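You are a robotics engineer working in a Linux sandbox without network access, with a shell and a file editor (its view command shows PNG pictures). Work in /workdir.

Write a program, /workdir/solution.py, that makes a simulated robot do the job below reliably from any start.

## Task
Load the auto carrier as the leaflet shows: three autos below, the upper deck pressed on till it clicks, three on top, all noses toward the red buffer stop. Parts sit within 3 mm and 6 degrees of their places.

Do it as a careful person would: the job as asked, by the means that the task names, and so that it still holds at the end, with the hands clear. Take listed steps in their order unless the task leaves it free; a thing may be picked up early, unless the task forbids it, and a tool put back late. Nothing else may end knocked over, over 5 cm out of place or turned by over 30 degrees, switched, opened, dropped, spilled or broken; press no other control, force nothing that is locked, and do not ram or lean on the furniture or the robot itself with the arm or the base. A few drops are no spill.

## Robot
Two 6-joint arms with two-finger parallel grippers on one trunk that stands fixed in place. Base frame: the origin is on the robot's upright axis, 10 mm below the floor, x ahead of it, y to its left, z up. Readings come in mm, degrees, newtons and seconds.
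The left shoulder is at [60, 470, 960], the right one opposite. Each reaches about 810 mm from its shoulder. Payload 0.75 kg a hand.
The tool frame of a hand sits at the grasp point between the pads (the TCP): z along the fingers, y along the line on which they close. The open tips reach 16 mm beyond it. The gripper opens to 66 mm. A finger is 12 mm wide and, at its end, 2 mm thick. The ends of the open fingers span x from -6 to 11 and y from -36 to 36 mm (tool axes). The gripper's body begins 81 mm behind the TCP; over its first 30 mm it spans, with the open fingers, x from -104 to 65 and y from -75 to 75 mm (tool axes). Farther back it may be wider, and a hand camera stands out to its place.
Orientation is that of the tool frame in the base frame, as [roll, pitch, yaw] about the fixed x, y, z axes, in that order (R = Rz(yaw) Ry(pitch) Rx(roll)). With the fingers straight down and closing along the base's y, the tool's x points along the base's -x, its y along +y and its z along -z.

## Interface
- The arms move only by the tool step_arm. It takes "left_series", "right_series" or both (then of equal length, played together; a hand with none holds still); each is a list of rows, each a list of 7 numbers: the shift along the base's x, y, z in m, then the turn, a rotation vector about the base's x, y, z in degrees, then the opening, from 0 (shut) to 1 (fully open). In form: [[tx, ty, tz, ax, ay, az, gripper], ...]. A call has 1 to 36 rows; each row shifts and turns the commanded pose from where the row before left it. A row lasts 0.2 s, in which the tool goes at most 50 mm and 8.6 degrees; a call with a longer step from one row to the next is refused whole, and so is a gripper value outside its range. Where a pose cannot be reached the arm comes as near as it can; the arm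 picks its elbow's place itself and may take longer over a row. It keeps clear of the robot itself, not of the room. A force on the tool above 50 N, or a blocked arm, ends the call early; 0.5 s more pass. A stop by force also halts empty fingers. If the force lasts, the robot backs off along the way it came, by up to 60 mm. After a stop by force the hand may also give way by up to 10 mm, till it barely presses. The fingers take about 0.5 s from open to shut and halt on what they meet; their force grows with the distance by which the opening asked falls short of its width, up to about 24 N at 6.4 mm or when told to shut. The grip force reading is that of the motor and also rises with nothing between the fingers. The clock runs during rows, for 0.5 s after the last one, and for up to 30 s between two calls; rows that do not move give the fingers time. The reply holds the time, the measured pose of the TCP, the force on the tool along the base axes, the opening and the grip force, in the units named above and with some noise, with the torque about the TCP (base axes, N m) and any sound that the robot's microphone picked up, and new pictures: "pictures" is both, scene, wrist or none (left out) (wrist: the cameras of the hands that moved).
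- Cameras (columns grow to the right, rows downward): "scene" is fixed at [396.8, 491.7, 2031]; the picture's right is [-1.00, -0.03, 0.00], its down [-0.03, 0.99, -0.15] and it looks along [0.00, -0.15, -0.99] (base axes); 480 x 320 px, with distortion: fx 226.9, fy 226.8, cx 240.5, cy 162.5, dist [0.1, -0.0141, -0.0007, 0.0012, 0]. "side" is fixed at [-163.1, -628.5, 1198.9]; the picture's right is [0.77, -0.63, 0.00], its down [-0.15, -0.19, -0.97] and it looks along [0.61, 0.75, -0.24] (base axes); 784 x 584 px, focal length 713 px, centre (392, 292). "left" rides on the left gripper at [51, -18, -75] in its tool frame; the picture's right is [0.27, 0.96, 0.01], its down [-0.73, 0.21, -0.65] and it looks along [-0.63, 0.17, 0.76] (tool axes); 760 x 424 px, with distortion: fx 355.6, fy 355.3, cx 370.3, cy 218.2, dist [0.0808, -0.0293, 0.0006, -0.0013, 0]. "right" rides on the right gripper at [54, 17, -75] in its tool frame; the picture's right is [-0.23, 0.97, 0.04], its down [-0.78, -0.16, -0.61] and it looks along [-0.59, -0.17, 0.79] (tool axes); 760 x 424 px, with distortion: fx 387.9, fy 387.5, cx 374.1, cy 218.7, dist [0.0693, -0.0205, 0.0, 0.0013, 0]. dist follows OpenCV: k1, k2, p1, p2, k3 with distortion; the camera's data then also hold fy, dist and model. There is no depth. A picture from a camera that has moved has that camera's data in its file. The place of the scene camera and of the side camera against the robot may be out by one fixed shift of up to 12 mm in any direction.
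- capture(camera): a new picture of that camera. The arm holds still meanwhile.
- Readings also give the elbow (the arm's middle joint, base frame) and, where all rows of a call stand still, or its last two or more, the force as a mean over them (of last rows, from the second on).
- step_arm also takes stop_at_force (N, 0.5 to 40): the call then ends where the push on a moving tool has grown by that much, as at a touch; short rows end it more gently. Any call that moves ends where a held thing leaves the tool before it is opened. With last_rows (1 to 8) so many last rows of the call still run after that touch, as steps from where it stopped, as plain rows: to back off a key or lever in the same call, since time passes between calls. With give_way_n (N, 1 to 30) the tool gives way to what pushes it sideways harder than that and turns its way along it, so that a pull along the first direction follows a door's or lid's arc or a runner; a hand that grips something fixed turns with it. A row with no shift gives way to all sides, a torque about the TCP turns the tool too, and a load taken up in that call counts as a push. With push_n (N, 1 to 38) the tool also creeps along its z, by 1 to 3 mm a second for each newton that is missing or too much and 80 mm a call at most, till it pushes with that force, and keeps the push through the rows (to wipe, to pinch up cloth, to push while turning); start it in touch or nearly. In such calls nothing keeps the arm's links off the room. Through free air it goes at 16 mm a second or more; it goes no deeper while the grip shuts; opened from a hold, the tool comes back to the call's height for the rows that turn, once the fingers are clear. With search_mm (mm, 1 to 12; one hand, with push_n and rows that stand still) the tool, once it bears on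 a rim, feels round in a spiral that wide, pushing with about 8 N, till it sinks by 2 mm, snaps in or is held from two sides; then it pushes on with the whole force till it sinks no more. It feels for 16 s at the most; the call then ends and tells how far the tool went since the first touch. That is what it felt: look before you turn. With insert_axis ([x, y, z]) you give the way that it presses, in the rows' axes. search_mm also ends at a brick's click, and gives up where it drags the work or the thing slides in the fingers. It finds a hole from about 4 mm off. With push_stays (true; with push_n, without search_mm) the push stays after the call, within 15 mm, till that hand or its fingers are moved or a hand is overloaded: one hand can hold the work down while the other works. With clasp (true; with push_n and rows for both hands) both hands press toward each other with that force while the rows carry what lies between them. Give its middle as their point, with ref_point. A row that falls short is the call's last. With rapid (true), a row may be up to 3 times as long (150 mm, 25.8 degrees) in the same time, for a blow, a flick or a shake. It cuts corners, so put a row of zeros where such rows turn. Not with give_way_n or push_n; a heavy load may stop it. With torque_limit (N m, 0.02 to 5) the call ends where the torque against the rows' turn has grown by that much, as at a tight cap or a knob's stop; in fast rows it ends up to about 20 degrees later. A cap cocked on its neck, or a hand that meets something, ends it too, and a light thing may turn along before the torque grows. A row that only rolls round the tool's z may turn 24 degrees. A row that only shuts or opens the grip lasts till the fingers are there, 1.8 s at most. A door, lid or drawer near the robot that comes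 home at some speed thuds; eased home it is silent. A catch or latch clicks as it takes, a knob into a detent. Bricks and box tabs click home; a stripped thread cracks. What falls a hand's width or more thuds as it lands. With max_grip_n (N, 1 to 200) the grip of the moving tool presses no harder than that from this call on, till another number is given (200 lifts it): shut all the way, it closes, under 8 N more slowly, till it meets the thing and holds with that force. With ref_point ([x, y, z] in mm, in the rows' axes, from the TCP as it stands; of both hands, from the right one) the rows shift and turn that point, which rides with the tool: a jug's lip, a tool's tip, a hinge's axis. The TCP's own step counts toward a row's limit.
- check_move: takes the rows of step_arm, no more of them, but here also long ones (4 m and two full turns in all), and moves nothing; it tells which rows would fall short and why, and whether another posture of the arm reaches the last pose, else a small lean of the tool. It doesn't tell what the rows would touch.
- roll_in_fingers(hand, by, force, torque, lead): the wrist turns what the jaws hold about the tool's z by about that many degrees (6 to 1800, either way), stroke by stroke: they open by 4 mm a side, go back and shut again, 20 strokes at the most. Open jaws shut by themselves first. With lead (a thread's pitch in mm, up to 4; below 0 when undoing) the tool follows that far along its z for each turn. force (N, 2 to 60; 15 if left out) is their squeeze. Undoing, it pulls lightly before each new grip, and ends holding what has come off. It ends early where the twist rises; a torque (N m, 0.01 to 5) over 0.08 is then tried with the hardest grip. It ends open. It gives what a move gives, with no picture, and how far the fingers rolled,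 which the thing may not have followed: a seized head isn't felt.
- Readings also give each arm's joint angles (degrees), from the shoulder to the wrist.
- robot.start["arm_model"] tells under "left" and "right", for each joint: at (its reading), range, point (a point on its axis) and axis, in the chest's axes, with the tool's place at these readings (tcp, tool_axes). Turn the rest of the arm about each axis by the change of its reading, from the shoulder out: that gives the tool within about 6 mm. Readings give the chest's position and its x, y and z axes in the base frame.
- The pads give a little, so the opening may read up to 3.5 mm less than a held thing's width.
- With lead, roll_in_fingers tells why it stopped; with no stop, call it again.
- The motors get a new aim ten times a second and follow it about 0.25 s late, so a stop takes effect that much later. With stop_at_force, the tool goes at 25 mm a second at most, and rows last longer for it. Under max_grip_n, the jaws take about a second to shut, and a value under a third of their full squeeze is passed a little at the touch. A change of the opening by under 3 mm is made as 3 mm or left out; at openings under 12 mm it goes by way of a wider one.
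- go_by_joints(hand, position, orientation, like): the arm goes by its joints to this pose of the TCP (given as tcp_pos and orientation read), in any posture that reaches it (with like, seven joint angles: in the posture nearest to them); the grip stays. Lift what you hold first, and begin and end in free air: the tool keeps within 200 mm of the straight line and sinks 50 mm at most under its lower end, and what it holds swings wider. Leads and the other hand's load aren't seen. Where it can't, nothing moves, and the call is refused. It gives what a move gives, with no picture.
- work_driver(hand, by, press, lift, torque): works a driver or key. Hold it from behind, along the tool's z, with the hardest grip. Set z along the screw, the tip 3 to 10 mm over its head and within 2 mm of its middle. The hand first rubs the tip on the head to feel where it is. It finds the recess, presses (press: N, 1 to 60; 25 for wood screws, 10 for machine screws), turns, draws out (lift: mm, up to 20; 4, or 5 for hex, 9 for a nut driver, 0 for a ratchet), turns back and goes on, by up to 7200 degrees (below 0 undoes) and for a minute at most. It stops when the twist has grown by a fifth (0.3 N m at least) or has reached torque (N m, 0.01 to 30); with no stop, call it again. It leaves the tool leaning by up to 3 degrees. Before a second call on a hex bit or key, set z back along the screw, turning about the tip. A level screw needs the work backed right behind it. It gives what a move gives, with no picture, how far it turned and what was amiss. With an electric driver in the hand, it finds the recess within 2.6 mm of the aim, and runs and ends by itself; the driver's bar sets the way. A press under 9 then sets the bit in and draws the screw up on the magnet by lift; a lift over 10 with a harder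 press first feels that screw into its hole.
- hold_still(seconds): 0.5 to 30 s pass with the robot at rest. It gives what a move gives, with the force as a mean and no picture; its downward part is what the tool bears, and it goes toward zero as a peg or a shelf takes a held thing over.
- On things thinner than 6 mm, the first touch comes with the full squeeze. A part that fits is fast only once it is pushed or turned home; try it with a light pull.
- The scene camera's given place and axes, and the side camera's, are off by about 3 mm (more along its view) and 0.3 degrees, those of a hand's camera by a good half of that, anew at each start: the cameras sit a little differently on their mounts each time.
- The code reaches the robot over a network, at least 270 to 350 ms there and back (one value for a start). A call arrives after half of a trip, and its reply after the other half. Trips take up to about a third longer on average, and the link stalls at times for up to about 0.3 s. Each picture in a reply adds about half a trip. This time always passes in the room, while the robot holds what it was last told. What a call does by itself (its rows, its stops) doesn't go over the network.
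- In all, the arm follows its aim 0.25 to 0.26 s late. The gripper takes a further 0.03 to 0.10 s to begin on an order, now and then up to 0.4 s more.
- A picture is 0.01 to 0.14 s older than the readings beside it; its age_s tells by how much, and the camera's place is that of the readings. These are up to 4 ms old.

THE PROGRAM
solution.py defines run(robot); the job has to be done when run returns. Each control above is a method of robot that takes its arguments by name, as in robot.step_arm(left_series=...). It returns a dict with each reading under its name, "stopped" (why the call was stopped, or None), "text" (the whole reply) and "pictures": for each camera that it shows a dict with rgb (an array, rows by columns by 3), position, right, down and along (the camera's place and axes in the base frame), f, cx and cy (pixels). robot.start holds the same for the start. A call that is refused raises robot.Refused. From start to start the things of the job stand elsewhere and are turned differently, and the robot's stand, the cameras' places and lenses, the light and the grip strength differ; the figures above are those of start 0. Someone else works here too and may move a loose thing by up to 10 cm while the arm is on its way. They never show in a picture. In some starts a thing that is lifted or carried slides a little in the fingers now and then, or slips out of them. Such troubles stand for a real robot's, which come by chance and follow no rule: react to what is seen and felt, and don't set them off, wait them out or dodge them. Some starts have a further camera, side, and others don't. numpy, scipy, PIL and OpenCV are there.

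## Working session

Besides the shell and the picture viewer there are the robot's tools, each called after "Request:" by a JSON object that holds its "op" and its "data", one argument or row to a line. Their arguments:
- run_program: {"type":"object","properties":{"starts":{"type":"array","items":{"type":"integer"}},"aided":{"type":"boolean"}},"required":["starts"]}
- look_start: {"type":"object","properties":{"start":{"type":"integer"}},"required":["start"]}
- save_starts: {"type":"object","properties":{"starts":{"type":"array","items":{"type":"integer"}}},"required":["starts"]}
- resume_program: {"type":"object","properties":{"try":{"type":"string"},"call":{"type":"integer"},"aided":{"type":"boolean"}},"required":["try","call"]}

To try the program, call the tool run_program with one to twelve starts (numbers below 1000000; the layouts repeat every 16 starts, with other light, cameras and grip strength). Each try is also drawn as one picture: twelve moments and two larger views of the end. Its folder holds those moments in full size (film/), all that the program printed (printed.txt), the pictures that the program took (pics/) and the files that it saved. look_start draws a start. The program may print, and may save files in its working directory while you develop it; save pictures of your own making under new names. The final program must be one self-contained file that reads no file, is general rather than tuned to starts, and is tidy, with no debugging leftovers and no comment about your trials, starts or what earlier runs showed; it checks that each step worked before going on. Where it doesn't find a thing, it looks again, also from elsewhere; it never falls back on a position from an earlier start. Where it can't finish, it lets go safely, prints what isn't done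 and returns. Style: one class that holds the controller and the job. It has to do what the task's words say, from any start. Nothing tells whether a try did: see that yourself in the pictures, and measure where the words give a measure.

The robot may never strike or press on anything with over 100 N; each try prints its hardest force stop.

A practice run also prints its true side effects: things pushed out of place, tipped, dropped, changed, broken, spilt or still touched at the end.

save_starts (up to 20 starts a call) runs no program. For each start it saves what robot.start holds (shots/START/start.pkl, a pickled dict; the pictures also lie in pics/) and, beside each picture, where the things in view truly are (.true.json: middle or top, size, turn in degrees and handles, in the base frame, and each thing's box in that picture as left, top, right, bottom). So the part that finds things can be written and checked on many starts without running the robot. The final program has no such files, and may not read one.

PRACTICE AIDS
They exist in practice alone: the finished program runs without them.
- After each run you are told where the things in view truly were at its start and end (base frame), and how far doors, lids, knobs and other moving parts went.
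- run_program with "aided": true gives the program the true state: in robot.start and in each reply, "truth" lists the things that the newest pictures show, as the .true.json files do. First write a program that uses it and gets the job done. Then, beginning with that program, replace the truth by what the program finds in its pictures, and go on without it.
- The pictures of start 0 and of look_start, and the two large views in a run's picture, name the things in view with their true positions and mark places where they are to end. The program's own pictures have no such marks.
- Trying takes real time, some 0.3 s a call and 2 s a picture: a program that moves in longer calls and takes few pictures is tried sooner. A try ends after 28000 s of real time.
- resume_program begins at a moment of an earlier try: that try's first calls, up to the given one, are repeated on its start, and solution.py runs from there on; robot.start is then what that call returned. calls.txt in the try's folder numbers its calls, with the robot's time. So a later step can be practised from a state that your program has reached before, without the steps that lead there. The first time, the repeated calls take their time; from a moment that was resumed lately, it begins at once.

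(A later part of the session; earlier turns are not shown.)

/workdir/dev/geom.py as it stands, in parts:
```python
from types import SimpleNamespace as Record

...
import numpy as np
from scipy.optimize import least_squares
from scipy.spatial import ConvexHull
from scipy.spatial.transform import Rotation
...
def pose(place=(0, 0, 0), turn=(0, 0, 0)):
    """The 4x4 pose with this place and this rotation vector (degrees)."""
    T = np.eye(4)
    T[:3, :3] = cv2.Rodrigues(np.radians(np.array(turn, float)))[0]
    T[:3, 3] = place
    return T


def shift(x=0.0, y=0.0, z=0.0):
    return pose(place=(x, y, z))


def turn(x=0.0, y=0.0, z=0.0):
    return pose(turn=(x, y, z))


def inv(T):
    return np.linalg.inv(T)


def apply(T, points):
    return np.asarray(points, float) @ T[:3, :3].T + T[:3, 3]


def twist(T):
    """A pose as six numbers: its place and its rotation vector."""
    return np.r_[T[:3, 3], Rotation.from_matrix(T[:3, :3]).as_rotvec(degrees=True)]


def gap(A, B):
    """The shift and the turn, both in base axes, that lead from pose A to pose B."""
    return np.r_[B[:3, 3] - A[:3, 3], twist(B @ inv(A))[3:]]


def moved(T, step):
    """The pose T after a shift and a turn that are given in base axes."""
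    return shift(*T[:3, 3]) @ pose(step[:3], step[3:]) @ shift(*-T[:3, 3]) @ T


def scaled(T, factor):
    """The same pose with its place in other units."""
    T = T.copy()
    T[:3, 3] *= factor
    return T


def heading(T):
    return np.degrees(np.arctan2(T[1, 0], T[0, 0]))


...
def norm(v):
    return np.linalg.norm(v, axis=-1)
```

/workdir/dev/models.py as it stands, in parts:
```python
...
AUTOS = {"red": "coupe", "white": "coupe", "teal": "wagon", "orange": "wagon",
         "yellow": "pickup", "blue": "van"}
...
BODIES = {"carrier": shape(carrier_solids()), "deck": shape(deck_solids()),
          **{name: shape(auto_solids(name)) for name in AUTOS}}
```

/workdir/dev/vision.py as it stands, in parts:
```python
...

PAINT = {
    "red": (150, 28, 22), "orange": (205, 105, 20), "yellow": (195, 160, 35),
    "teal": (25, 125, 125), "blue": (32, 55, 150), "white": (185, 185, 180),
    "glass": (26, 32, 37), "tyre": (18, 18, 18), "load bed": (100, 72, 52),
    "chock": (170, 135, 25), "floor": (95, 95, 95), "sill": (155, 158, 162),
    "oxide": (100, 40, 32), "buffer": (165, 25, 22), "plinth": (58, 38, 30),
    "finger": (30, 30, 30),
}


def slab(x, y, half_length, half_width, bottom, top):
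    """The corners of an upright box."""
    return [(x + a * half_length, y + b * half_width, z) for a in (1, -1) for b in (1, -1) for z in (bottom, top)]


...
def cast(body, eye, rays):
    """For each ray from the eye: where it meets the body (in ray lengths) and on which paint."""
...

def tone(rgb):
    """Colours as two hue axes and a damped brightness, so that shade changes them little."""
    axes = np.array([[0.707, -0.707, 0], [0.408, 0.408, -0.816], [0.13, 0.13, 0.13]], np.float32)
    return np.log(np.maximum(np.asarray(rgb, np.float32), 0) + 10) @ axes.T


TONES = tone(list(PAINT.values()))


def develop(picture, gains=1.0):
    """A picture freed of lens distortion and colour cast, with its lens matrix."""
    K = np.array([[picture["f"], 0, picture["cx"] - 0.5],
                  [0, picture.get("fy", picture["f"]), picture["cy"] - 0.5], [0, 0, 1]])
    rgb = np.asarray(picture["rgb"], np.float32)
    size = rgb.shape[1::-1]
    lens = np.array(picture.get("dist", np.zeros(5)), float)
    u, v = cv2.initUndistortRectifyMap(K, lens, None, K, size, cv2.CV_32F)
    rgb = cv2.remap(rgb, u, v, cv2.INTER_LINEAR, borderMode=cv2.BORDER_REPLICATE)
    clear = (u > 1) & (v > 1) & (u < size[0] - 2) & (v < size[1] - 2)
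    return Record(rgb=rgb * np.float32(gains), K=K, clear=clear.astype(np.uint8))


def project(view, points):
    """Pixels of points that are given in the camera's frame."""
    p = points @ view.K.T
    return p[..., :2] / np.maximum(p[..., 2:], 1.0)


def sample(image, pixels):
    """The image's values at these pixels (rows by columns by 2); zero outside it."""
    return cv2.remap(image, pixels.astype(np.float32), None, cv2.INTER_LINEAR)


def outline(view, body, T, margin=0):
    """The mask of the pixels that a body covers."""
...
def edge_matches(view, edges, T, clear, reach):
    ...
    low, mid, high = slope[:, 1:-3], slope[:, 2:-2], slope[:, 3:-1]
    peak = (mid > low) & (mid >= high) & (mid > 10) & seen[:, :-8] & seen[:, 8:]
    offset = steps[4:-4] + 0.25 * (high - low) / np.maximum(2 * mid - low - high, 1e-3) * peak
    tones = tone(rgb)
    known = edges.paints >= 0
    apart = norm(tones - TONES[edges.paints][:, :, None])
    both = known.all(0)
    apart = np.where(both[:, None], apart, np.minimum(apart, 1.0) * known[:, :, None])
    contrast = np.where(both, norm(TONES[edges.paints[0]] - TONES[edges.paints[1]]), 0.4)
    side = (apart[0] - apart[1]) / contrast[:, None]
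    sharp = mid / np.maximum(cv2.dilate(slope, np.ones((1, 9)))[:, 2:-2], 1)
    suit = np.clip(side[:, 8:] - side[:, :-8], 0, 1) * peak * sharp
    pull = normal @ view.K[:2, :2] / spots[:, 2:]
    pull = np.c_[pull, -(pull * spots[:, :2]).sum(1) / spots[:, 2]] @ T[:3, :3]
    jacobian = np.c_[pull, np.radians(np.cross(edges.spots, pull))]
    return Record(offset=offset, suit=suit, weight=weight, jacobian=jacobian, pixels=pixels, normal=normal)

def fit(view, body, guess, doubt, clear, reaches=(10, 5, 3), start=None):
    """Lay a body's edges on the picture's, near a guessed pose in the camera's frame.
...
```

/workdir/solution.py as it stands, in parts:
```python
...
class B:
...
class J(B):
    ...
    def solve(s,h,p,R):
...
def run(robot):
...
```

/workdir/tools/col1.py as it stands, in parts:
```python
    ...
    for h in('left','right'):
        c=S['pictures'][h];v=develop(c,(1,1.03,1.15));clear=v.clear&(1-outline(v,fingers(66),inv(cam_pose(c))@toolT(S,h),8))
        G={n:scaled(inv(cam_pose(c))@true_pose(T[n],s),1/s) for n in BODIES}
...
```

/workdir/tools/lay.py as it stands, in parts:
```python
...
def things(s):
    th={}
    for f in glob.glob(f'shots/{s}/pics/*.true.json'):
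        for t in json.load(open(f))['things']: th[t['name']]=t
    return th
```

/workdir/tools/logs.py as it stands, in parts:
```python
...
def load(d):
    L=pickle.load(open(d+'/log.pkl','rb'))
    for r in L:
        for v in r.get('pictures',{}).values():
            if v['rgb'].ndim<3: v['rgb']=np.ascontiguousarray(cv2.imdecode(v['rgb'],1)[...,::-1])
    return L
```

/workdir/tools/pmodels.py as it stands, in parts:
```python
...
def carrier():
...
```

View /workdir/view/a.png

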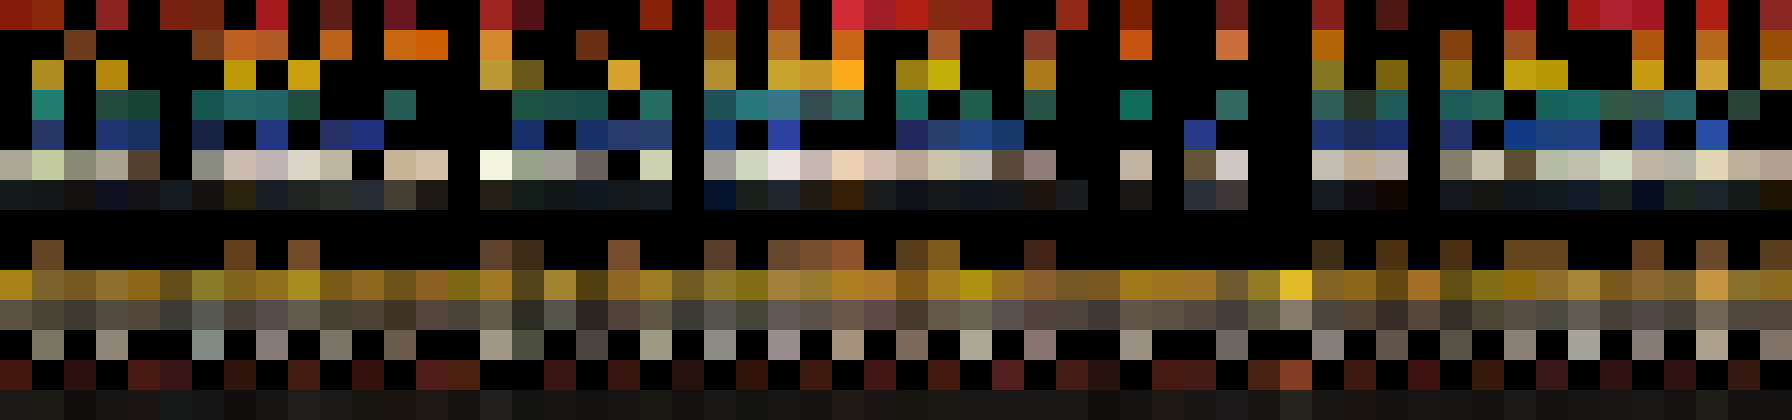

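View /workdir/view/b.png

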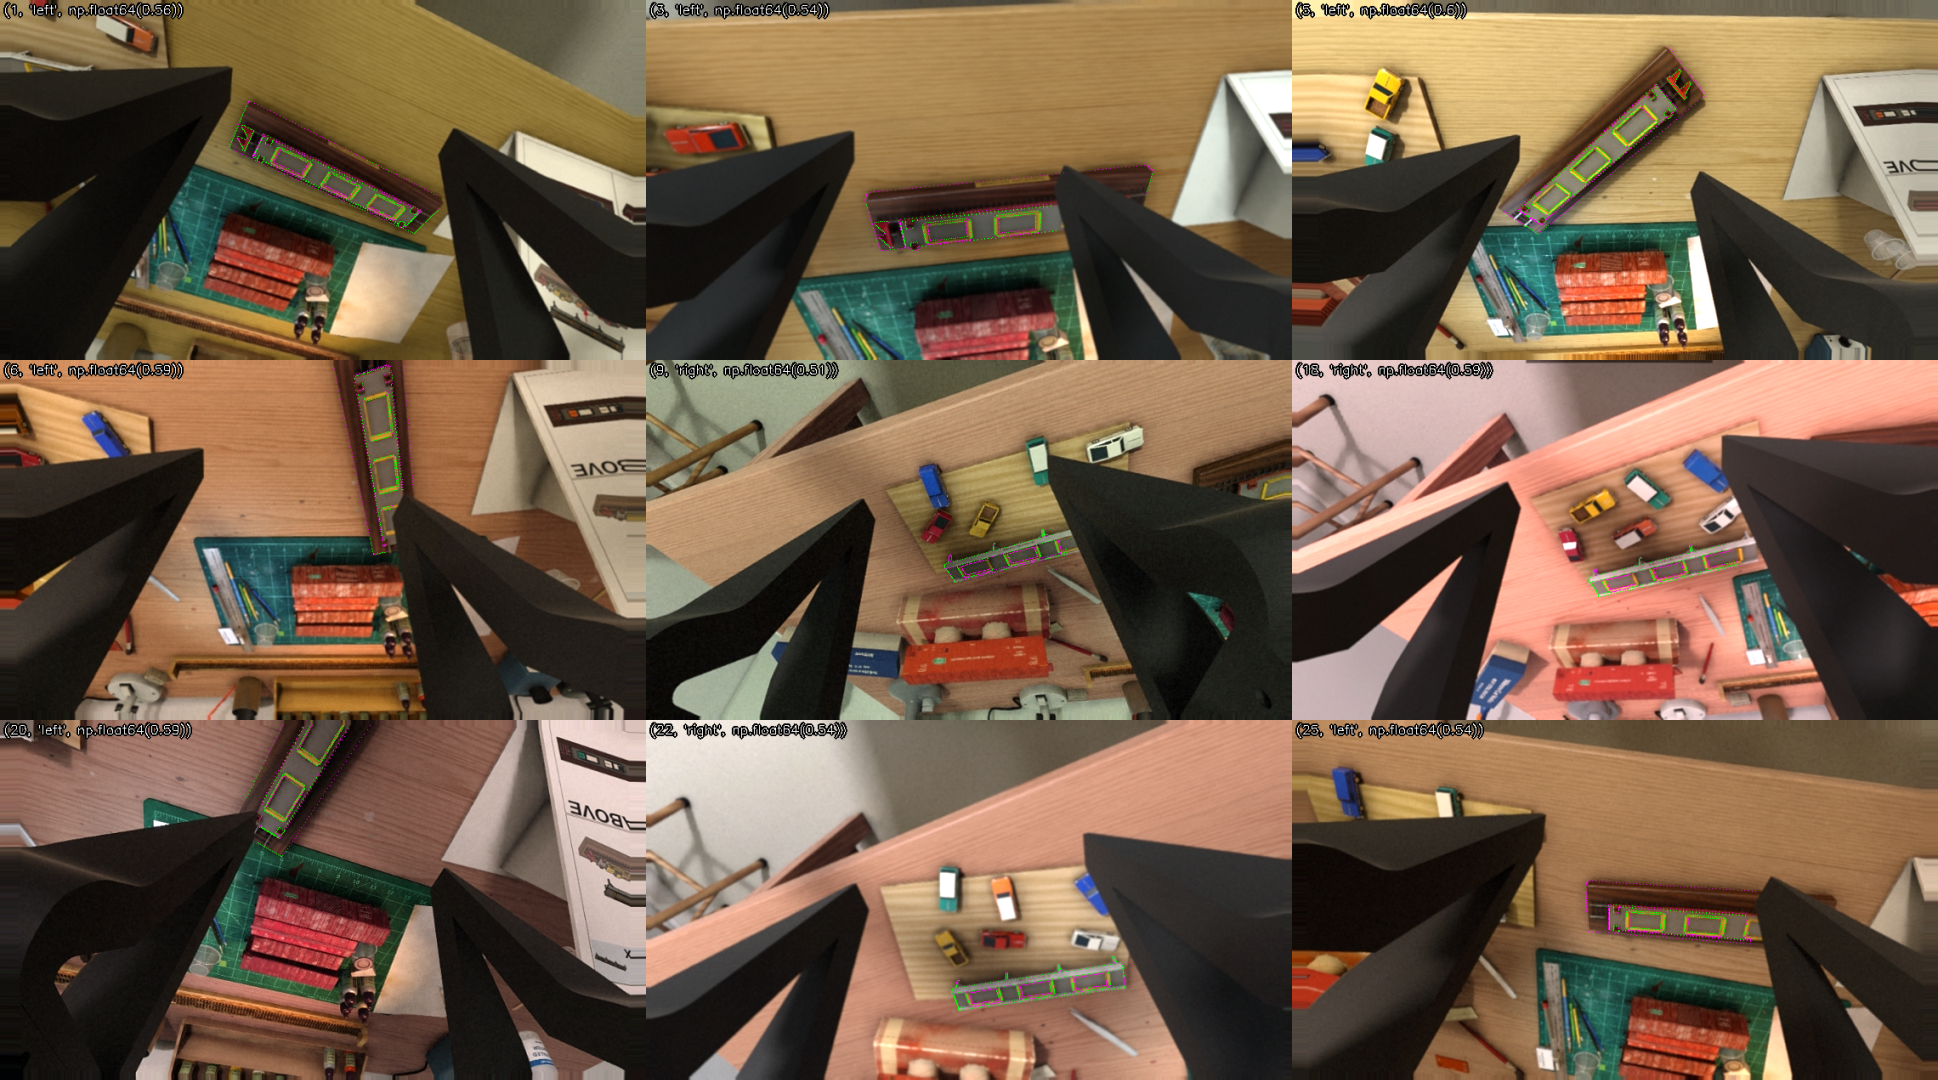

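```bash
cd /workdir && export OMP_NUM_THREADS=1 OPENBLAS_NUM_THREADS=1 && python3 - <<'EOF'
import re
s=open('dev/vision.py').read()
a=s.index('PAINT = {');b=s.index('def slab')
s=s[:a]+'''PAINT = {
    "red": (140, 30, 22), "orange": (180, 90, 22), "yellow": (180, 142, 26),
    "teal": (32, 98, 90), "blue": (32, 54, 115), "white": (180, 172, 156),
    "glass": (26, 29, 30), "tyre": (20, 18, 16), "load bed": (98, 66, 36),
    "chock": (145, 112, 28), "floor": (84, 75, 64), "sill": (140, 133, 123),
    "oxide": (72, 28, 20), "buffer": (110, 21, 16), "plinth": (50, 30, 20),
}


'''+s[b:]
a=s.index('def tone');b=s.index('TONES =')
s=s[:a]+'''def tone(rgb):
    """Colours as two hue axes and a damped brightness, so that shade changes them little."""
    rgb = np.asarray(rgb, np.float32)
    light = norm(rgb)[..., None] + 25
    hues = np.float32([[1.3, -1.3, 0], [0.55, 0.55, -1.1]])
    return np.concatenate([np.log(rgb + light / 5 + 8) @ hues.T, 0.33 * np.log(light)], -1)


'''+s[b:]
s=s.replace('def develop(picture, gains=1.0):','def develop(picture):').replace('lens distortion and colour cast','lens distortion').replace('rgb=rgb * np.float32(gains)','rgb=rgb')
s=s.replace('TONES[edges.paints[1]]), 0.4)','TONES[edges.paints[1]]), 0.25)')
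open('dev/vision.py','w').write(s)
EOF
sed -i 's/develop(c,(1,1.03,1.15))/develop(c)/' tools/col1.py; python3 tools/col1.py; python3 tools/col2.py | head -14
```

```text
7 right no 0.44369301307856446
9 left no 0.31904908304267743
11 right no 0.3259708761540842
{'carrier': (31, np.float64(0.66)), 'deck': (27, np.float64(0.72)), 'red': (29, np.float64(0.65)), 'white': (27, np.float64(0.71)), 'teal': (33, np.float64(0.77)), 'orange': (23, np.float64(0.8)), 'yellow': (23, np.float64(0.6)), 'blue': (27, np.float64(0.72))}
chock     58 [141.76 107.95  33.87] tone [0.24 0.8  1.75] sd [0.06 0.14 0.05] min [0.11 0.48 1.61] max [0.38 1.15 1.9 ]
floor     58 [81.97 70.03 60.53] tone [0.1  0.15 1.65] sd [0.05 0.05 0.06] min [-0.01  0.05  1.49] max [0.2  0.28 1.8 ]
oxide     31 [61.68 24.9  17.  ] tone [0.68 0.44 1.5 ] sd [0.13 0.12 0.06] min [0.13 0.14 1.41] max [0.92 0.66 1.7 ]
buffer    26 [91.92 18.37 14.75] tone [1.16 0.54 1.58] sd [0.24 0.21 0.11] min [0.12 0.19 1.37] max [1.51 0.94 1.73]
plinth    31 [46.09 26.45 17.09] tone [0.42 0.41 1.46] sd [0.08 0.09 0.04] min [0.3  0.21 1.36] max [0.56 0.57 1.6 ]
red       29 [138.46  32.7   23.6 ] tone [1.15 0.62 1.69] sd [0.17 0.18 0.06] min [0.9  0.34 1.55] max [1.53 1.05 1.81]
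glass     156 [27.24 29.49 29.83] tone [-0.07  0.01  1.42] sd [0.18 0.25 0.06] min [-0.55 -0.78  1.25] max [0.53 0.97 1.61]
white     87 [190.16 179.16 162.73] tone [0.05 0.1  1.9 ] sd [0.06 0.06 0.08] min [-0.05  0.02  1.57] max [0.24 0.37 2.  ]
sill      27 [134.75 124.83 119.04] tone [0.06 0.1  1.8 ] sd [0.05 0.05 0.07] min [-0.04  0.02  1.64] max [0.14 0.21 1.89]
teal      33 [35.17 92.38 87.04] tone [-0.73 -0.24  1.66] sd [0.21 0.12 0.05] min [-1.2  -0.4   1.51] max [-0.21  0.11  1.77]
yellow    23 [184.72 151.54  28.65] tone [0.22 1.   1.82] sd [0.06 0.19 0.06] min [0.1  0.76 1.68] max [0.37 1.34 1.91]
load bed  22 [97.9  64.42 31.16] tone [0.35 0.55 1.63] sd [0.06 0.11 0.07] min [0.24 0.37 1.45] max [0.5  0.8  1.75]
blue      27 [ 31.84  54.   108.1 ] tone [-0.36 -0.68  1.66] sd [0.13 0.09 0.05] min [-0.66 -0.88  1.53] max [-0.12 -0.52  1.76]
orange    23 [177.78  90.93  25.  ] tone [0.54 0.84 1.77] sd [0.29 0.33 0.06] min [-0.75 -0.4   1.64] max [0.79 1.28 1.86]
```

```bash
cd /workdir && export OMP_NUM_THREADS=1 OPENBLAS_NUM_THREADS=1 && python3 - <<'EOF'
s=open('dev/geom.py').read()
s=s.replace("return np.r_[T[:3, 3], Rotation.from_matrix(T[:3, :3]).as_rotvec(degrees=True)]","return np.append(T[:3, 3], np.degrees(cv2.Rodrigues(T[:3, :3])[0]))")
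s=s.replace("return np.r_[B[:3, 3] - A[:3, 3], twist(B @ inv(A))[3:]]","return np.append(B[:3, 3] - A[:3, 3], np.degrees(cv2.Rodrigues(B[:3, :3] @ A[:3, :3].T)[0]))")
s=s.replace("""    return shift(*T[:3, 3]) @ pose(step[:3], step[3:]) @ shift(*-T[:3, 3]) @ T
""","""    return pose(T[:3, 3] + step[:3], step[3:]) @ scaled(T, 0)
""")
s=s.replace("def heading(T):",'''def lever(reach):
    """The 6x6 matrix that carries a small shift and turn over to a point this far away."""
    x, y, z = np.radians(reach)
    A = np.eye(6)
    A[:3, 3:] = [[0, z, -y], [-z, 0, x], [y, -x, 0]]
    return A


def axes(T):
    """The 6x6 matrix that turns a shift and turn from a pose's own axes into the outer ones."""
    A = np.zeros((6, 6))
    A[:3, :3] = A[3:, 3:] = T[:3, :3]
    return A


def heading(T):''')
s=s.replace("from scipy.optimize import least_squares\n","").replace("from types","from itertools import permutations, product\nfrom types")
open('dev/geom.py','w').write(s)
s=open('dev/vision.py').read()
s=s.replace('''TONES = tone(list(PAINT.values()))
''','''TONES = tone(list(PAINT.values()))


def likeness(tones, paint):
    """How much these tones look like a paint, from 0 to 1. Strong and dark hues vary the most."""
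    aim = TONES[paint]
    spread = 0.13 + 0.2 * norm(aim[:2]) + max(1.6 - aim[2], 0)
    return np.exp(-0.5 * np.square((tones - aim) / np.float32([spread, spread, 0.14])).sum(-1))
''')
s+='''

def rays_through(view, T, columns, rows):
    """The eye and the rays through these pixels, in the frame of a body at pose T."""
    return inv(T)[:3, 3], np.c_[columns, rows, np.ones(len(rows))] @ inv(view.K).T @ T[:3, :3]


def agreement(view, body, T, clear):
    """How well the picture has the body's paints where they belong, and what share of it is in view."""
    covered = outline(view, body, T)
    rows, columns = np.nonzero(covered & clear)
    if len(rows) < 50:
        return 0.0
    some = np.random.default_rng(0).integers(len(rows), size=600)
    paints = cast(body, *rays_through(view, T, columns[some], rows[some]))[1]
    tones = tone(view.smooth[rows[some], columns[some]])
    kinds, counts = np.unique(paints[paints >= 0], return_counts=True)
    likes = [likeness(tones[paints == paint], paint).mean() for paint in kinds]
    return np.dot(likes, np.sqrt(counts)) / max(np.sqrt(counts).sum(), 1)


def plan_view(view, centre, radius, cell):
    """A square grid of points in a level plane, and their pixels."""
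    steps = np.arange(-radius, radius, cell)
    grid = centre + np.stack(np.meshgrid(steps, steps, [0]), -1)[:, :, 0]
    return grid, project(view, apply(inv(view.pose), grid))


def likely_poses(view, body, clear, centre, radius, scale, count):
    """The upright poses around a centre at which the paints lie most as they do on the body."""
    half = np.abs(body.spots[:, 0]).max() + 8
    cell = 2.0 if half < 60 else 3.0
    size = 2 * int(half / cell) + 3
    steps = (np.arange(2 * size) - size + 0.5) * cell / 2
    x, y = np.meshgrid(steps, steps)
    near = (np.abs(x) < half) & (np.abs(y) < np.abs(body.spots[:, 1]).max() + 10)
    depth, paints = cast(body, np.array([0, 0, 1e4]), np.c_[x[near], y[near], np.full(near.sum(), -1e4)])
    top = scale * 1e4 * (1 - np.percentile(depth[paints >= 0], 30))
    grid, pixels = plan_view(view, centre + (0, 0, top), radius, scale * cell / 2)
    tones, seen = tone(sample(view.smooth, pixels)), sample(clear, pixels)
    layers = []
    for paint in np.unique(paints[paints >= 0]):
        here = paints == paint
        stencil = np.zeros(x.shape, np.float32)
        stencil[near] = (here - here.mean()) / here.sum() ** 0.7
        layers.append((halved(likeness(tones, paint) * seen), cv2.GaussianBlur(halved(stencil), (3, 3), 0.7)))
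    yaws = np.arange(0, 360, 15 if half < 60 else 5)
    scores = []
    for yaw in yaws:
        spin = cv2.getRotationMatrix2D((size // 2,) * 2, -float(yaw), 1)
        scores.append(sum(cv2.filter2D(layer, -1, cv2.warpAffine(stencil, spin, (size, size)),
                                       borderType=cv2.BORDER_CONSTANT) for layer, stencil in layers))
    score, best, places = np.max(scores, 0), np.argmax(scores, 0), halved(grid) - (0, 0, top)
    poses, least = [], 0.5 * score.max()
    while len(poses) < count and score.max() > least:
        at = np.unravel_index(score.argmax(), score.shape)
        poses.append(pose(places[at], (0, 0, yaws[best[at]])))
        score[norm(places - places[at]) < 12] = 0
    return poses


def halved(image):
    return cv2.resize(image, None, fx=0.5, fy=0.5, interpolation=cv2.INTER_AREA)
'''
s=s.replace('return Record(rgb=rgb, K=K,','return Record(rgb=rgb, smooth=cv2.GaussianBlur(rgb, (3, 3), 0.7), K=K,')
s=s.replace("where they belong, and what share of it is in view.","where they belong, from 0 to 1.").replace("""    covered = outline(view, body, T)
    rows, columns = np.nonzero(covered & clear)""","    rows, columns = np.nonzero(outline(view, body, T) & clear)")
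open('dev/vision.py','w').write(s)
EOF
cat > dev/arms.py <<'EOF'
from models import *
# ---- BEGIN
# ------------------------------------------------------------------ arms

JOINTS = [0, 1, 3, 4, 5, 6]
OPEN = 66.0
TIP = 16.0
WRIST = 200.0
REACH = 588.0
FINGER = [[(6, 0, 16), (6, 3, 16), (24, 1, -42), (24, 7, -40), (10, 18, -25), (19, 38, -48)],
          [(24, 1, -42), (24, 7, -40), (19, 38, -48), (12, 1, -81), (15, 14, -81)]]


def fingers(opening):
    """Both fingers in the tool's frame."""
    return Record(solids=[np.array([(a * x, side * (opening / 2 + y), z) for x, y, z in part for a in (1, -1)])
                          for side in (1, -1) for part in FINGER])


def hand_pose(tips, yaw=0.0, lean=0.0, roll=0.0):
    """The tool's pose with its fingertips here. Leaning turns the camera toward straight down."""
    return pose(tips, (0, 0, yaw)) @ turn(x=roll) @ turn(y=180 + lean) @ shift(z=-TIP)


def read_pose(reply, hand):
    T = shift(*reply[hand + "_tcp_pos"])
    T[:3, :3] = Rotation.from_euler("xyz", reply[hand + "_orientation"], degrees=True).as_matrix()
    return T


def frame(place, directions):
    """The pose with this place and, nearly, these three axes."""
    return pose(place, Rotation.from_matrix(np.transpose(directions)).as_rotvec(degrees=True))


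def camera_pose(picture):
    return frame(picture["position"], [picture["right"], picture["down"], picture["along"]])


def new_arm(hand, start):
    """An arm's geometry and state.

    offsets and mount_error tell how the true joints and the true camera differ from their
    readings. play holds what lies between a command and the readings that it leads to: a fixed
    shift, a fixed turn, each joint's sag and each joint's dead band.
    """
    model = start["arm_model"][hand]
    chest = frame(start["chest position"], start["chest axes"])
    points = apply(chest, model["point"])[JOINTS]
    directions = np.array(model["axis"])[JOINTS] @ chest[:3, :3].T
    directions /= norm(directions)[:, None]
    screws = np.zeros((6, 4, 4))
    screws[:, :3, :3] = np.cross(np.eye(3), directions[:, None])
    screws[:, :3, 3] = np.cross(points, directions)
    home = np.array(model["at"])[JOINTS]
    tool = read_pose(start, hand)
    return Record(hand=hand, points=points, directions=directions, screws=screws, home=home,
                  limits=np.array(model["range"])[JOINTS], tool=chest @ frame(model["tcp"], model["tool_axes"]),
                  mount=inv(tool) @ camera_pose(start["pictures"][hand]),
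                  offsets=np.zeros(6), mount_error=np.zeros(6), joints=home, command=tool,
                  play=np.r_[0, 0, 8, np.zeros(9), 0.22, 0.7, 0.3, 0.2, 0.08, 0.25],
                  play_doubt=np.diag(np.square([4, 4, 5, 1, 1, 1, 0.1, 1, 0.7, 0.2, 0.3, 0.2,
                                                0.08, 0.2, 0.1, 0.08, 0.04, 0.08])),
                  opening=OPEN, width=start[hand + "_gripper_width"], held=None, hold=None)


def forward(arm, joints):
    """The tool's pose at these joint angles, and its shift and turn for a degree of each joint."""
    angles = np.radians(joints - arm.home)[:, None, None]
    chain = np.eye(4) + np.sin(angles) * arm.screws + (1 - np.cos(angles)) * arm.screws @ arm.screws
    for i in range(1, 6):
        chain[i] = chain[i - 1] @ chain[i]
    T = chain[5] @ arm.tool
    directions = np.einsum("nij,nj->ni", chain[:, :3, :3], arm.directions)
    points = np.einsum("nij,nj->ni", chain[:, :3, :3], arm.points) + chain[:, :3, 3]
    return T, np.hstack([np.radians(np.cross(directions, T[:3, 3] - points)), directions]).T


def backward(arm, T, joints):
    """The joint angles, near the given ones, that bring the tool nearest to a pose."""
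    for _ in range(25):
        now, J = forward(arm, joints)
        step = np.linalg.solve(J.T @ J + 1e-3 * np.eye(6), J.T @ gap(now, T))
        size = np.abs(step).max()
        joints = joints + step * 20 / max(size, 20)
        if size < 0.02:
            break
    return joints


def stretch(arm, T):
    """How far the wrist is from the shoulder."""
    return norm(apply(T, (0, 0, -WRIST)) - arm.points[1])


def posture(arm, T):
    """The joint angles for a pose, with the elbow up and the wrist bent down; None if there are none."""
    if not 250 < stretch(arm, T) < REACH + 10:
        return None
    x, y, _ = apply(T, (0, 0, -WRIST)) - arm.points[1]
    swing = np.degrees(np.arctan2(y, x)) * arm.directions[0, 2]
    joints = backward(arm, T, np.array([swing, 25, 75, 0, 80, (swing + heading(T)) % 360 - 180]))
    joints = (joints + 180) % 360 - 180
    inside = np.all((joints > arm.limits[:, 0] + 3) & (joints < arm.limits[:, 1] - 3))
    if inside and joints[4] > 12 and abs(joints[3]) < 90 and norm(gap(forward(arm, joints)[0], T)) < 0.1:
        return joints
    return None


def between(arm, first, last, pace):
    """Joint angles along the tool's straight way from one posture to another, without the first."""
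    a, b = forward(arm, first)[0][:3, 3], forward(arm, last)[0][:3, 3]
    count = 1 + int(max(norm(b - a) / pace, np.abs(last - first).max() / 7))
    way = []
    for part in np.arange(1, count) / count:
        joints = first + part * (last - first)
        T = forward(arm, joints)[0]
        T[:3, 3] = a + part * (b - a)
        way.append(backward(arm, T, joints) if stretch(arm, T) < REACH + 10 else joints)
    return way + [last]


def command_for(arm, joints, sense):
    """The command after which the joints rest at these readings, if each comes from this side."""
    T = forward(arm, joints - arm.play[6:12] + sense * arm.play[12:])[0]
    return shift(*-arm.play[:3]) @ T @ turn(*-arm.play[3:6])


def learn_play(arm, sense, travel):
    """A Kalman step on an arm's play, from where the last command has left the joints."""
    T, J = forward(arm, arm.joints)
    back = inv(J)
    surprise = back @ gap(arm.command, command_for(arm, arm.joints, sense))
    H = np.hstack([back[:, :3], back[:, 3:] @ T[:3, :3], np.eye(6), -np.diag(sense)])
    noise = np.diag(np.square([0.08, 0.12, 0.1, 0.14, 0.2, 0.1]) + (1 - np.abs(sense)) * arm.play[12:] ** 2)
    P = arm.play_doubt
    P[6:12, 6:12] += np.diag(np.square([0.05, 0.25, 0.25, 0.1, 0.1, 0.05])) * min(travel / 30 + 0.02, 2)
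    if surprise @ np.linalg.solve(H @ P @ H.T + noise, surprise) > 60:
        P[:6, :6] += np.diag(np.square([10, 10, 10, 2, 2, 2]))
    gain = P @ H.T @ inv(H @ P @ H.T + noise)
    arm.play = arm.play + gain @ surprise
    arm.play_doubt = P - gain @ H @ P


def true_camera(arm, joints):
    """The hand camera's true pose at these joint readings, with the tool's pose and Jacobian."""
    tool, J = forward(arm, joints + arm.offsets)
    return tool @ arm.mount @ pose(arm.mount_error[:3], arm.mount_error[3:]), tool, J
EOF
cat > dev/job.py <<'EOF'
from arms import *
# ---- BEGIN
# --------------------------------------------------------------- the job

FOOT = {"carrier": 33.0, "deck": 5.5}


class AutoLoader:
    """Drives both arms, keeps track of the parts and loads the carrier."""

    def __init__(self, robot):
        self.robot = robot
        self.left, self.right = self.arms = [new_arm(hand, robot.start) for hand in ("left", "right")]
        self.scale = 1.0
        self.table = 800.0
        self.things = {}
        self.stays = []
        self.views = []
        self.take_readings(robot.start)

    # ------------------------------------------------------------ moving

    def take_readings(self, reply):
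        for arm in self.arms:
            arm.joints = backward(arm, read_pose(reply, arm.hand), np.array(reply[arm.hand + "_joint angles"])[JOINTS])
            arm.width = reply[arm.hand + "_gripper_width"]

    def tool(self, arm):
        return forward(arm, arm.joints + arm.offsets)[0]

    def send(self, arm, steps, **options):
        """Run these shifts and turns of the command, up to a stop."""
        rows = []
        for step in steps:
            parts = 1 + int(max(norm(step[:3]) / 48, norm(step[3:]) / 8.5))
            rows += [[*(step[:3] / parts / 1000).tolist(), *(step[3:] / parts).tolist(),
                      float(arm.opening / OPEN)]] * parts
        for first in range(0, len(rows), 36):
            reply = self.robot.step_arm(**{arm.hand + "_series": rows[first:first + 36]}, **options)
            self.take_readings(reply)
            if reply["stopped"]:
                note("stopped", reply["stopped"])  #DEV
                arm.command = command_for(arm, arm.joints, 0)
                arm.play_doubt[:6, :6] += np.diag(np.square([5, 5, 8, 1, 1, 1]))
                break
        return reply

    def drive(self, arm, *goals, pace=35, free=True, **options):
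        """Take the tool through these true poses, leading each joint by its sag and dead band."""
        way = [arm.joints + arm.offsets]
        for goal in goals:
            before = way[-1]
            joints = posture(arm, goal)
            if joints is None:
                raise RuntimeError(f"the {arm.hand} arm does not reach {goal[:3, 3].round()}")
            way += between(arm, before, joints, pace)
        steps = []
        for a, b in zip(way, way[1:]):
            command = command_for(arm, b - arm.offsets, np.clip((b - a) / 0.1, -1, 1))
            steps.append(gap(arm.command, command))
            arm.command = command
        reply = self.send(arm, steps + [np.zeros(6)], **options)
        if free and not reply["stopped"]:
            went = arm.joints + arm.offsets - before
            sure = len(goals) == 1 or np.abs(way[-1] - before) > 0.7
            learn_play(arm, np.clip(went / 0.1, -1, 1) * sure, np.abs(way[-1] - way[0])[1:5].max())
        note("drive", arm.hand, len(steps), goals[-1][:3, 3], "err", gap(goals[-1], self.tool(arm)))  #DEV
        return reply

    # ------------------------------------------------------------ seeing

    def snap(self, arm):
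        """A new picture from a hand camera, with the fingers masked out."""
        picture = self.robot.capture(camera=arm.hand)["pictures"][arm.hand]
        arm.joints = backward(arm, camera_pose(picture) @ inv(arm.mount), arm.joints)
        view = develop(picture)
        view.arm, view.joints = arm, arm.joints
        view.pose, tool, _ = true_camera(arm, arm.joints)
        view.clear &= 1 - outline(view, fingers(arm.width), inv(view.pose) @ tool, 7)
        view.clear[:8] = 0
        view.fits = []  #DEV
        shot(view)  #DEV
        return view

    def in_view(self, view, T):
        """A pose in the base frame as one in the camera's frame and in the parts' nominal size."""
        return scaled(inv(view.pose) @ T, 1 / self.scale)

    def rest_height(self, name):
        return self.table + FOOT.get(name, 5.0) * self.scale

    def unhidden(self, view, name, T):
        """The pixels in which neither the fingers nor the other parts hide a part at pose T."""
        clear = view.clear.copy()
        own = outline(view, BODIES[name], self.in_view(view, T))
        for other in self.things.keys() - {name}:
            U = self.in_view(view, self.things[other].pose)
            if U[2, 3] < 20:
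                continue
            cover = outline(view, BODIES[other], U, 3)
            rows, columns = (a[::1 + len(a) // 100] for a in np.nonzero(own & cover))
            if len(rows):
                mine = cast(BODIES[name], *rays_through(view, self.in_view(view, T), columns, rows))[0]
                theirs = cast(BODIES[other], *rays_through(view, U, columns, rows))[0]
                both = np.isfinite(mine + theirs)
                if 2 * (theirs < mine)[both].sum() > both.sum():
                    clear &= 1 - cover
        return clear

    def match(self, view, name, guess, doubt, clear, slack):
        """Fit a part to the picture from a guess that may be some slack (mm) off, and rate the fit."""
        guess = self.in_view(view, guess)
        reach = int(np.clip(slack * view.K[0, 0] / norm(guess[:3, 3]), 5, 26))
        found = fit(view, BODIES[name], guess, doubt, clear, (reach, reach // 2 + 2, 4, 3))
        found.paint = agreement(view, BODIES[name], found.pose, clear)
        found.score = found.share * found.paint * min(found.count / 50, 1)
        return found

    def search(self, view, name, centre, radius):
        """The best fit of a part that stands upright anywhere around a centre, or None."""
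        body = BODIES[name]
        guesses = likely_poses(view, body, view.clear, np.append(centre, self.rest_height(name)), radius, self.scale, 3)
        doubt, slack = ((6, 6, 10, 6, 6, 8), 6) if name in AUTOS else ((12, 12, 15, 5, 5, 5), 10)
        fits = [self.match(view, name, guess @ turn(z=flip), doubt, view.clear, slack)
                for guess in guesses for flip in (0, 180)]
        return max(fits, key=lambda found: found.score * found.count ** 0.3, default=None)

    def enter(self, view, name, found):
        """Add a fit to the sightings of a part."""
        T = found.pose
        wobble = inv(axes(T)) @ lever(T[:3, 3])
        spread = 4 * inv(found.info + 1e-3 * np.eye(6)) + wobble @ np.diag(np.square([0.3] * 3 + [0.2] * 3)) @ wobble.T
        sighting = Record(arm=view.arm, joints=view.joints, pose=T, weight=np.linalg.cholesky(inv(spread)).T, misfit=0.0)
        if name not in self.things:
            self.things[name] = Record(name=name, pose=view.pose @ scaled(T, self.scale), sightings=[], grounded=True)
            self.stays.append(self.things[name])
        self.things[name].sightings.append(sighting)
        view.fits.append(found)  #DEV
        return sighting

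    def adjust(self):
        """Refine the arms' errors, the parts' size, the table's height and all poses from all sightings."""
        size = 26 + 6 * len(self.stays)
        for _ in range(6):
            H, g = np.zeros((size, size)), np.zeros(size)

            def add(index, J, residual, trust=1.0):
                H[np.ix_(index, index)] += trust * J.T @ J
                g[index] -= trust * J.T @ residual

            add([24, 25], np.diag([1 / 0.06, 1 / 20]), [(self.scale - 1) / 0.06, (self.table - 800) / 20])
            for k, arm in enumerate(self.arms):
                at_work = forward(arm, np.array([35, 35, 70, 0, 75, 0]))[1][:3] / 8
                J = np.vstack([np.eye(6) / 3, at_work])
                add(12 * k + np.arange(6), J, J @ arm.offsets)
                J = np.diag(1 / np.array([1.5, 1.5, 2.0, 0.2, 0.2, 0.2]))
                add(12 * k + np.arange(6, 12), J, J @ arm.mount_error)
            for k, stay in enumerate(self.stays):
                own = 26 + 6 * k + np.arange(6)
                add(own, np.eye(6) / 100, np.zeros(6))
                if stay.grounded:
                    slant = np.degrees([-stay.pose[1, 2], stay.pose[0, 2]]) / 0.7
                    add(own[3:5], np.eye(2) / 0.7, slant, 1 / (1 + slant @ slant / 4))
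                    above = (stay.pose[2, 3] - self.rest_height(stay.name)) / 2
                    add([own[2], 25], np.array([[0.5, -0.5]]), [above], 1 / (1 + above ** 2 / 4))
                for seen in stay.sightings:
                    camera, tool, J = true_camera(seen.arm, seen.joints)
                    T = camera @ scaled(seen.pose, self.scale)
                    ray = T[:3, 3] - camera[:3, 3]
                    weight = seen.weight @ axes(T).T
                    J = np.c_[lever(T[:3, 3] - tool[:3, 3]) @ J, lever(ray) @ axes(camera),
                              np.r_[ray / self.scale, 0, 0, 0], -np.eye(6)]
                    residual = weight @ gap(stay.pose, T)
                    add(np.r_[12 * (seen.arm is self.right) + np.arange(12), 24, own], weight @ J, residual,
                        1 / (1 + seen.misfit / 12))
                    seen.misfit = residual @ residual if _ else seen.misfit
            step = np.linalg.solve(H, g)
            for arm, change in zip(self.arms, step[:24].reshape(2, 2, 6)):
                arm.offsets += change[0]
                arm.mount_error += change[1]
            self.scale += step[24]
            self.table += step[25]
            for stay, change in zip(self.stays, step[26:].reshape(-1, 6)):
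                stay.pose = moved(stay.pose, change)
        self.sd = np.sqrt(np.diag(inv(H)))  #DEV
EOF
cat > tools/tap.py <<'EOF'
# ---- BEGIN
import pickle, time, traceback
NOTES = []
TAP = Record(calls=[], views=None)
np.set_printoptions(suppress=True, precision=2, linewidth=220)
def note(*a):
    NOTES.append('%d ' % len(TAP.calls) + ' '.join('%.2f' % x if isinstance(x, (float, np.floating)) else str(x) for x in a))
def shot(view):
    view.call = len(TAP.calls)
    if TAP.views is not None: TAP.views.append(view)
def packed(reply):
    out = dict(reply); out['pictures'] = {}
    for k, v in (reply.get('pictures') or {}).items():
        j = cv2.imencode('.jpg', np.asarray(v['rgb'])[..., ::-1], [cv2.IMWRITE_JPEG_QUALITY, 96, cv2.IMWRITE_JPEG_SAMPLING_FACTOR, cv2.IMWRITE_JPEG_SAMPLING_FACTOR_444])[1]
        out['pictures'][k] = dict(v, rgb=j)
    return out
def unpacked(reply):
    return dict(reply, pictures={k: dict(v, rgb=np.ascontiguousarray(cv2.imdecode(v['rgb'], 1)[..., ::-1])) for k, v in reply['pictures'].items()})
class Tap:
    def __init__(s, robot):
        s.r = robot; s.Refused = robot.Refused; TAP.calls.clear(); NOTES.clear()
        s.first = packed(robot.start); s.start = unpacked(s.first)
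    def __getattr__(s, name):
        def call(**kw):
            rep = packed(getattr(s.r, name)(**kw)); rep['call'] = (name, kw); TAP.calls.append(rep)
            return unpacked(rep)
        return call
def tapped(robot, main):
    t = Tap(robot); t0 = time.time(); c0 = time.process_time()
    try: main(t)
    except Exception: print(traceback.format_exc()[-900:]); note(traceback.format_exc())
    finally:
        pickle.dump([t.first] + TAP.calls, open('log.pkl', 'wb')); open('notes.txt', 'w').write('\n'.join(NOTES) + '\n')
        print('calls', len(TAP.calls), 'pics', sum(bool(c['pictures']) for c in TAP.calls), 'real %.0f cpu %.0f' % (time.time() - t0, time.process_time() - c0))
EOF
cat > tools/build.py <<'EOF'
# build.py final | dev [extra.py] [out]
import sys,re
def build(mode,extra=None):
    rd=lambda f:open('/workdir/'+f).read()
    head=rd('dev/head.py') if __import__('os').path.exists('/workdir/dev/head.py') else ''
    parts=[head+rd('dev/geom.py').split('# ---- BEGIN\n')[0].rstrip()]
    for f in ['geom','vision','models','leaflet','arms','job']:
        try: parts.append(rd(f'dev/{f}.py').split('# ---- BEGIN\n')[1].rstrip())
        except FileNotFoundError: pass
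    s='\n\n\n'.join(parts)+'\n'
    if mode=='final': return ''.join(l for l in s.splitlines(True) if not l.rstrip().endswith('#DEV'))
    s+=rd('tools/tap.py')
    s+=rd(extra) if extra else '\nmain = run\n'
    return s+'\ndef run(robot): tapped(robot, main)\n'
if __name__=='__main__':
    open('/workdir/solution.py','w').write(build(sys.argv[1],*sys.argv[2:3]))
EOF
mkdir -p exp; cat > exp/survey.py <<'EOF'
def main(robot):
    j = AutoLoader(robot)
    L, R = j.left, j.right
    T = j.tool(L); T[2, 3] = 1110
    j.drive(L, T)
    for p, az, lean in (((290, 400, 1090), 50, -15), ((270, 470, 1090), 35, -20), ((290, 540, 1090), 10, -18)):
        j.drive(L, hand_pose(p, az, lean)); j.snap(L)
    for p, az, lean in (((420, -30, 980), 10, 20), ((440, -150, 980), -30, 5), ((420, -240, 980), 60, 10)):
        j.drive(R, hand_pose(p, az, lean)); j.snap(R)
    for p, az, lean in (((380, 250, 1090), 0, 15), ((420, 130, 990), 40, 15)):
        j.drive(L, hand_pose(p, az, lean)); j.snap(L)
    note(L.play, R.play)
EOF
python3 tools/build.py dev exp/survey.py && cat > tools/fake.py <<'EOF'
# dry run of solution.py against an ideal arm that shows the start pictures
import sys,pickle,os; sys.path[:0]=['/workdir']
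import solution as S, numpy as np
from scipy.spatial.transform import Rotation
class Fake:
    Refused=ValueError
    def __init__(s,st):
        s.start=pickle.load(open(f'/workdir/shots/{st}/start.pkl','rb'));s.a={h:S.new_arm(h,s.start) for h in('left','right')};s.r=dict(s.start,pictures={},stopped=None)
    def step_arm(s,**kw):
        for h,a in s.a.items():
            for r in kw.get(h+'_series',[]):
                assert np.linalg.norm(r[:3])<=.05 and np.linalg.norm(r[3:6])<=8.6
                a.command=S.moved(a.command,np.r_[np.array(r[:3])*1000,r[3:6]]);a.joints=S.backward(a,a.command,a.joints)
                s.r.update({h+'_tcp_pos':a.command[:3,3].tolist(),h+'_orientation':Rotation.from_matrix(a.command[:3,:3]).as_euler('xyz',True).tolist(),h+'_joint angles':np.insert(a.joints,2,0).tolist(),h+'_gripper_width':r[6]*66})
        return dict(s.r)
    def capture(s,camera):
        a=s.a[camera];T=a.command@a.mount
        return dict(pictures={camera:dict(s.start['pictures'][camera],position=T[:3,3],right=T[:3,0],down=T[:3,1],along=T[:3,2])})
os.chdir('/tmp');S.run(Fake(int(sys.argv[1])));print(open('notes.txt').read()[-3000:])
EOF
python3 tools/fake.py 2
```

```text
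Traceback (most recent call last):
  File "/workdir/solution.py", line 778, in tapped
    try: main(t)
         ~~~~^^^
  File "/workdir/solution.py", line 791, in main
    j.drive(R, hand_pose(p, az, lean)); j.snap(R)
    ~~~~~~~^^^^^^^^^^^^^^^^^^^^^^^^^^^
  File "/workdir/solution.py", line 618, in drive
    raise RuntimeError(f"the {arm.hand} arm does not reach {goal[:3, 3].round()}")
RuntimeError: the right arm does not reach [425. -29. 995.]

calls 7 pics 3 real 0 cpu 0
1 drive left 4 [ 329.8  126.4 1110. ] err [  1.31  -1.68 -11.86   0.38   0.3    0.01]
2 drive left 8 [ 287.34  396.83 1105.45] err [-2.98  3.61  1.79 -0.55 -0.85  0.52]
4 drive left 5 [ 265.52  466.86 1105.04] err [-0.38  0.3   0.4   0.12  0.04 -0.38]
6 drive left 9 [ 285.13  539.14 1105.22] err [ 3.19  0.66  0.67 -0.12 -0.17 -0.18]
7 Traceback (most recent call last):
  File "/workdir/solution.py", line 778, in tapped
    try: main(t)
         ~~~~^^^
  File "/workdir/solution.py", line 791, in main
    j.drive(R, hand_pose(p, az, lean)); j.snap(R)
    ~~~~~~~^^^^^^^^^^^^^^^^^^^^^^^^^^^
  File "/workdir/solution.py", line 618, in drive
    raise RuntimeError(f"the {arm.hand} arm does not reach {goal[:3, 3].round()}")
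RuntimeError: the right arm does not reach [425. -29. 995.]
```

```bash
cd /workdir && export OMP_NUM_THREADS=1 OPENBLAS_NUM_THREADS=1 && sed -i 's/for p, az, lean in (((420, -30, 980), 10, 20), ((440, -150, 980), -30, 5), ((420, -240, 980), 60, 10)):/for p, az, lean in (((370, -170, 990), 10, 5), ((470, -50, 980), -90, 25), ((480, -200, 980), -150, 25)):/' exp/survey.py && python3 tools/build.py dev exp/survey.py && python3 tools/fake.py 2
```

```text
Traceback (most recent call last):
  File "/workdir/solution.py", line 778, in tapped
    try: main(t)
         ~~~~^^^
  File "/workdir/solution.py", line 791, in main
    j.drive(R, hand_pose(p, az, lean)); j.snap(R)
    ~~~~~~~^^^^^^^^^^^^^^^^^^^^^^^^^^^
  File "/workdir/solution.py", line 618, in drive
    raise RuntimeError(f"the {arm.hand} arm does not reach {goal[:3, 3].round()}")
RuntimeError: the right arm does not reach [ 474. -203.  995.]

calls 11 pics 5 real 0 cpu 0
1 drive left 4 [ 329.8  126.4 1110. ] err [  1.31  -1.68 -11.86   0.38   0.3    0.01]
2 drive left 8 [ 287.34  396.83 1105.45] err [-2.98  3.61  1.79 -0.55 -0.85  0.52]
4 drive left 5 [ 265.52  466.86 1105.04] err [-0.38  0.3   0.4   0.12  0.04 -0.38]
6 drive left 9 [ 285.13  539.14 1105.22] err [ 3.19  0.66  0.67 -0.12 -0.17 -0.18]
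8 drive right 17 [ 371.37 -169.76 1005.94] err [ -0.14   2.2  -11.79  -0.34   0.36  -0.03]
10 drive right 14 [470.   -56.76 994.5 ] err [ 2.94 -2.58  1.11  0.83  0.03 -0.27]
11 Traceback (most recent call last):
  File "/workdir/solution.py", line 778, in tapped
    try: main(t)
         ~~~~^^^
  File "/workdir/solution.py", line 791, in main
    j.drive(R, hand_pose(p, az, lean)); j.snap(R)
    ~~~~~~~^^^^^^^^^^^^^^^^^^^^^^^^^^^
  File "/workdir/solution.py", line 618, in drive
    raise RuntimeError(f"the {arm.hand} arm does not reach {goal[:3, 3].round()}")
RuntimeError: the right arm does not reach [ 474. -203.  995.]
```

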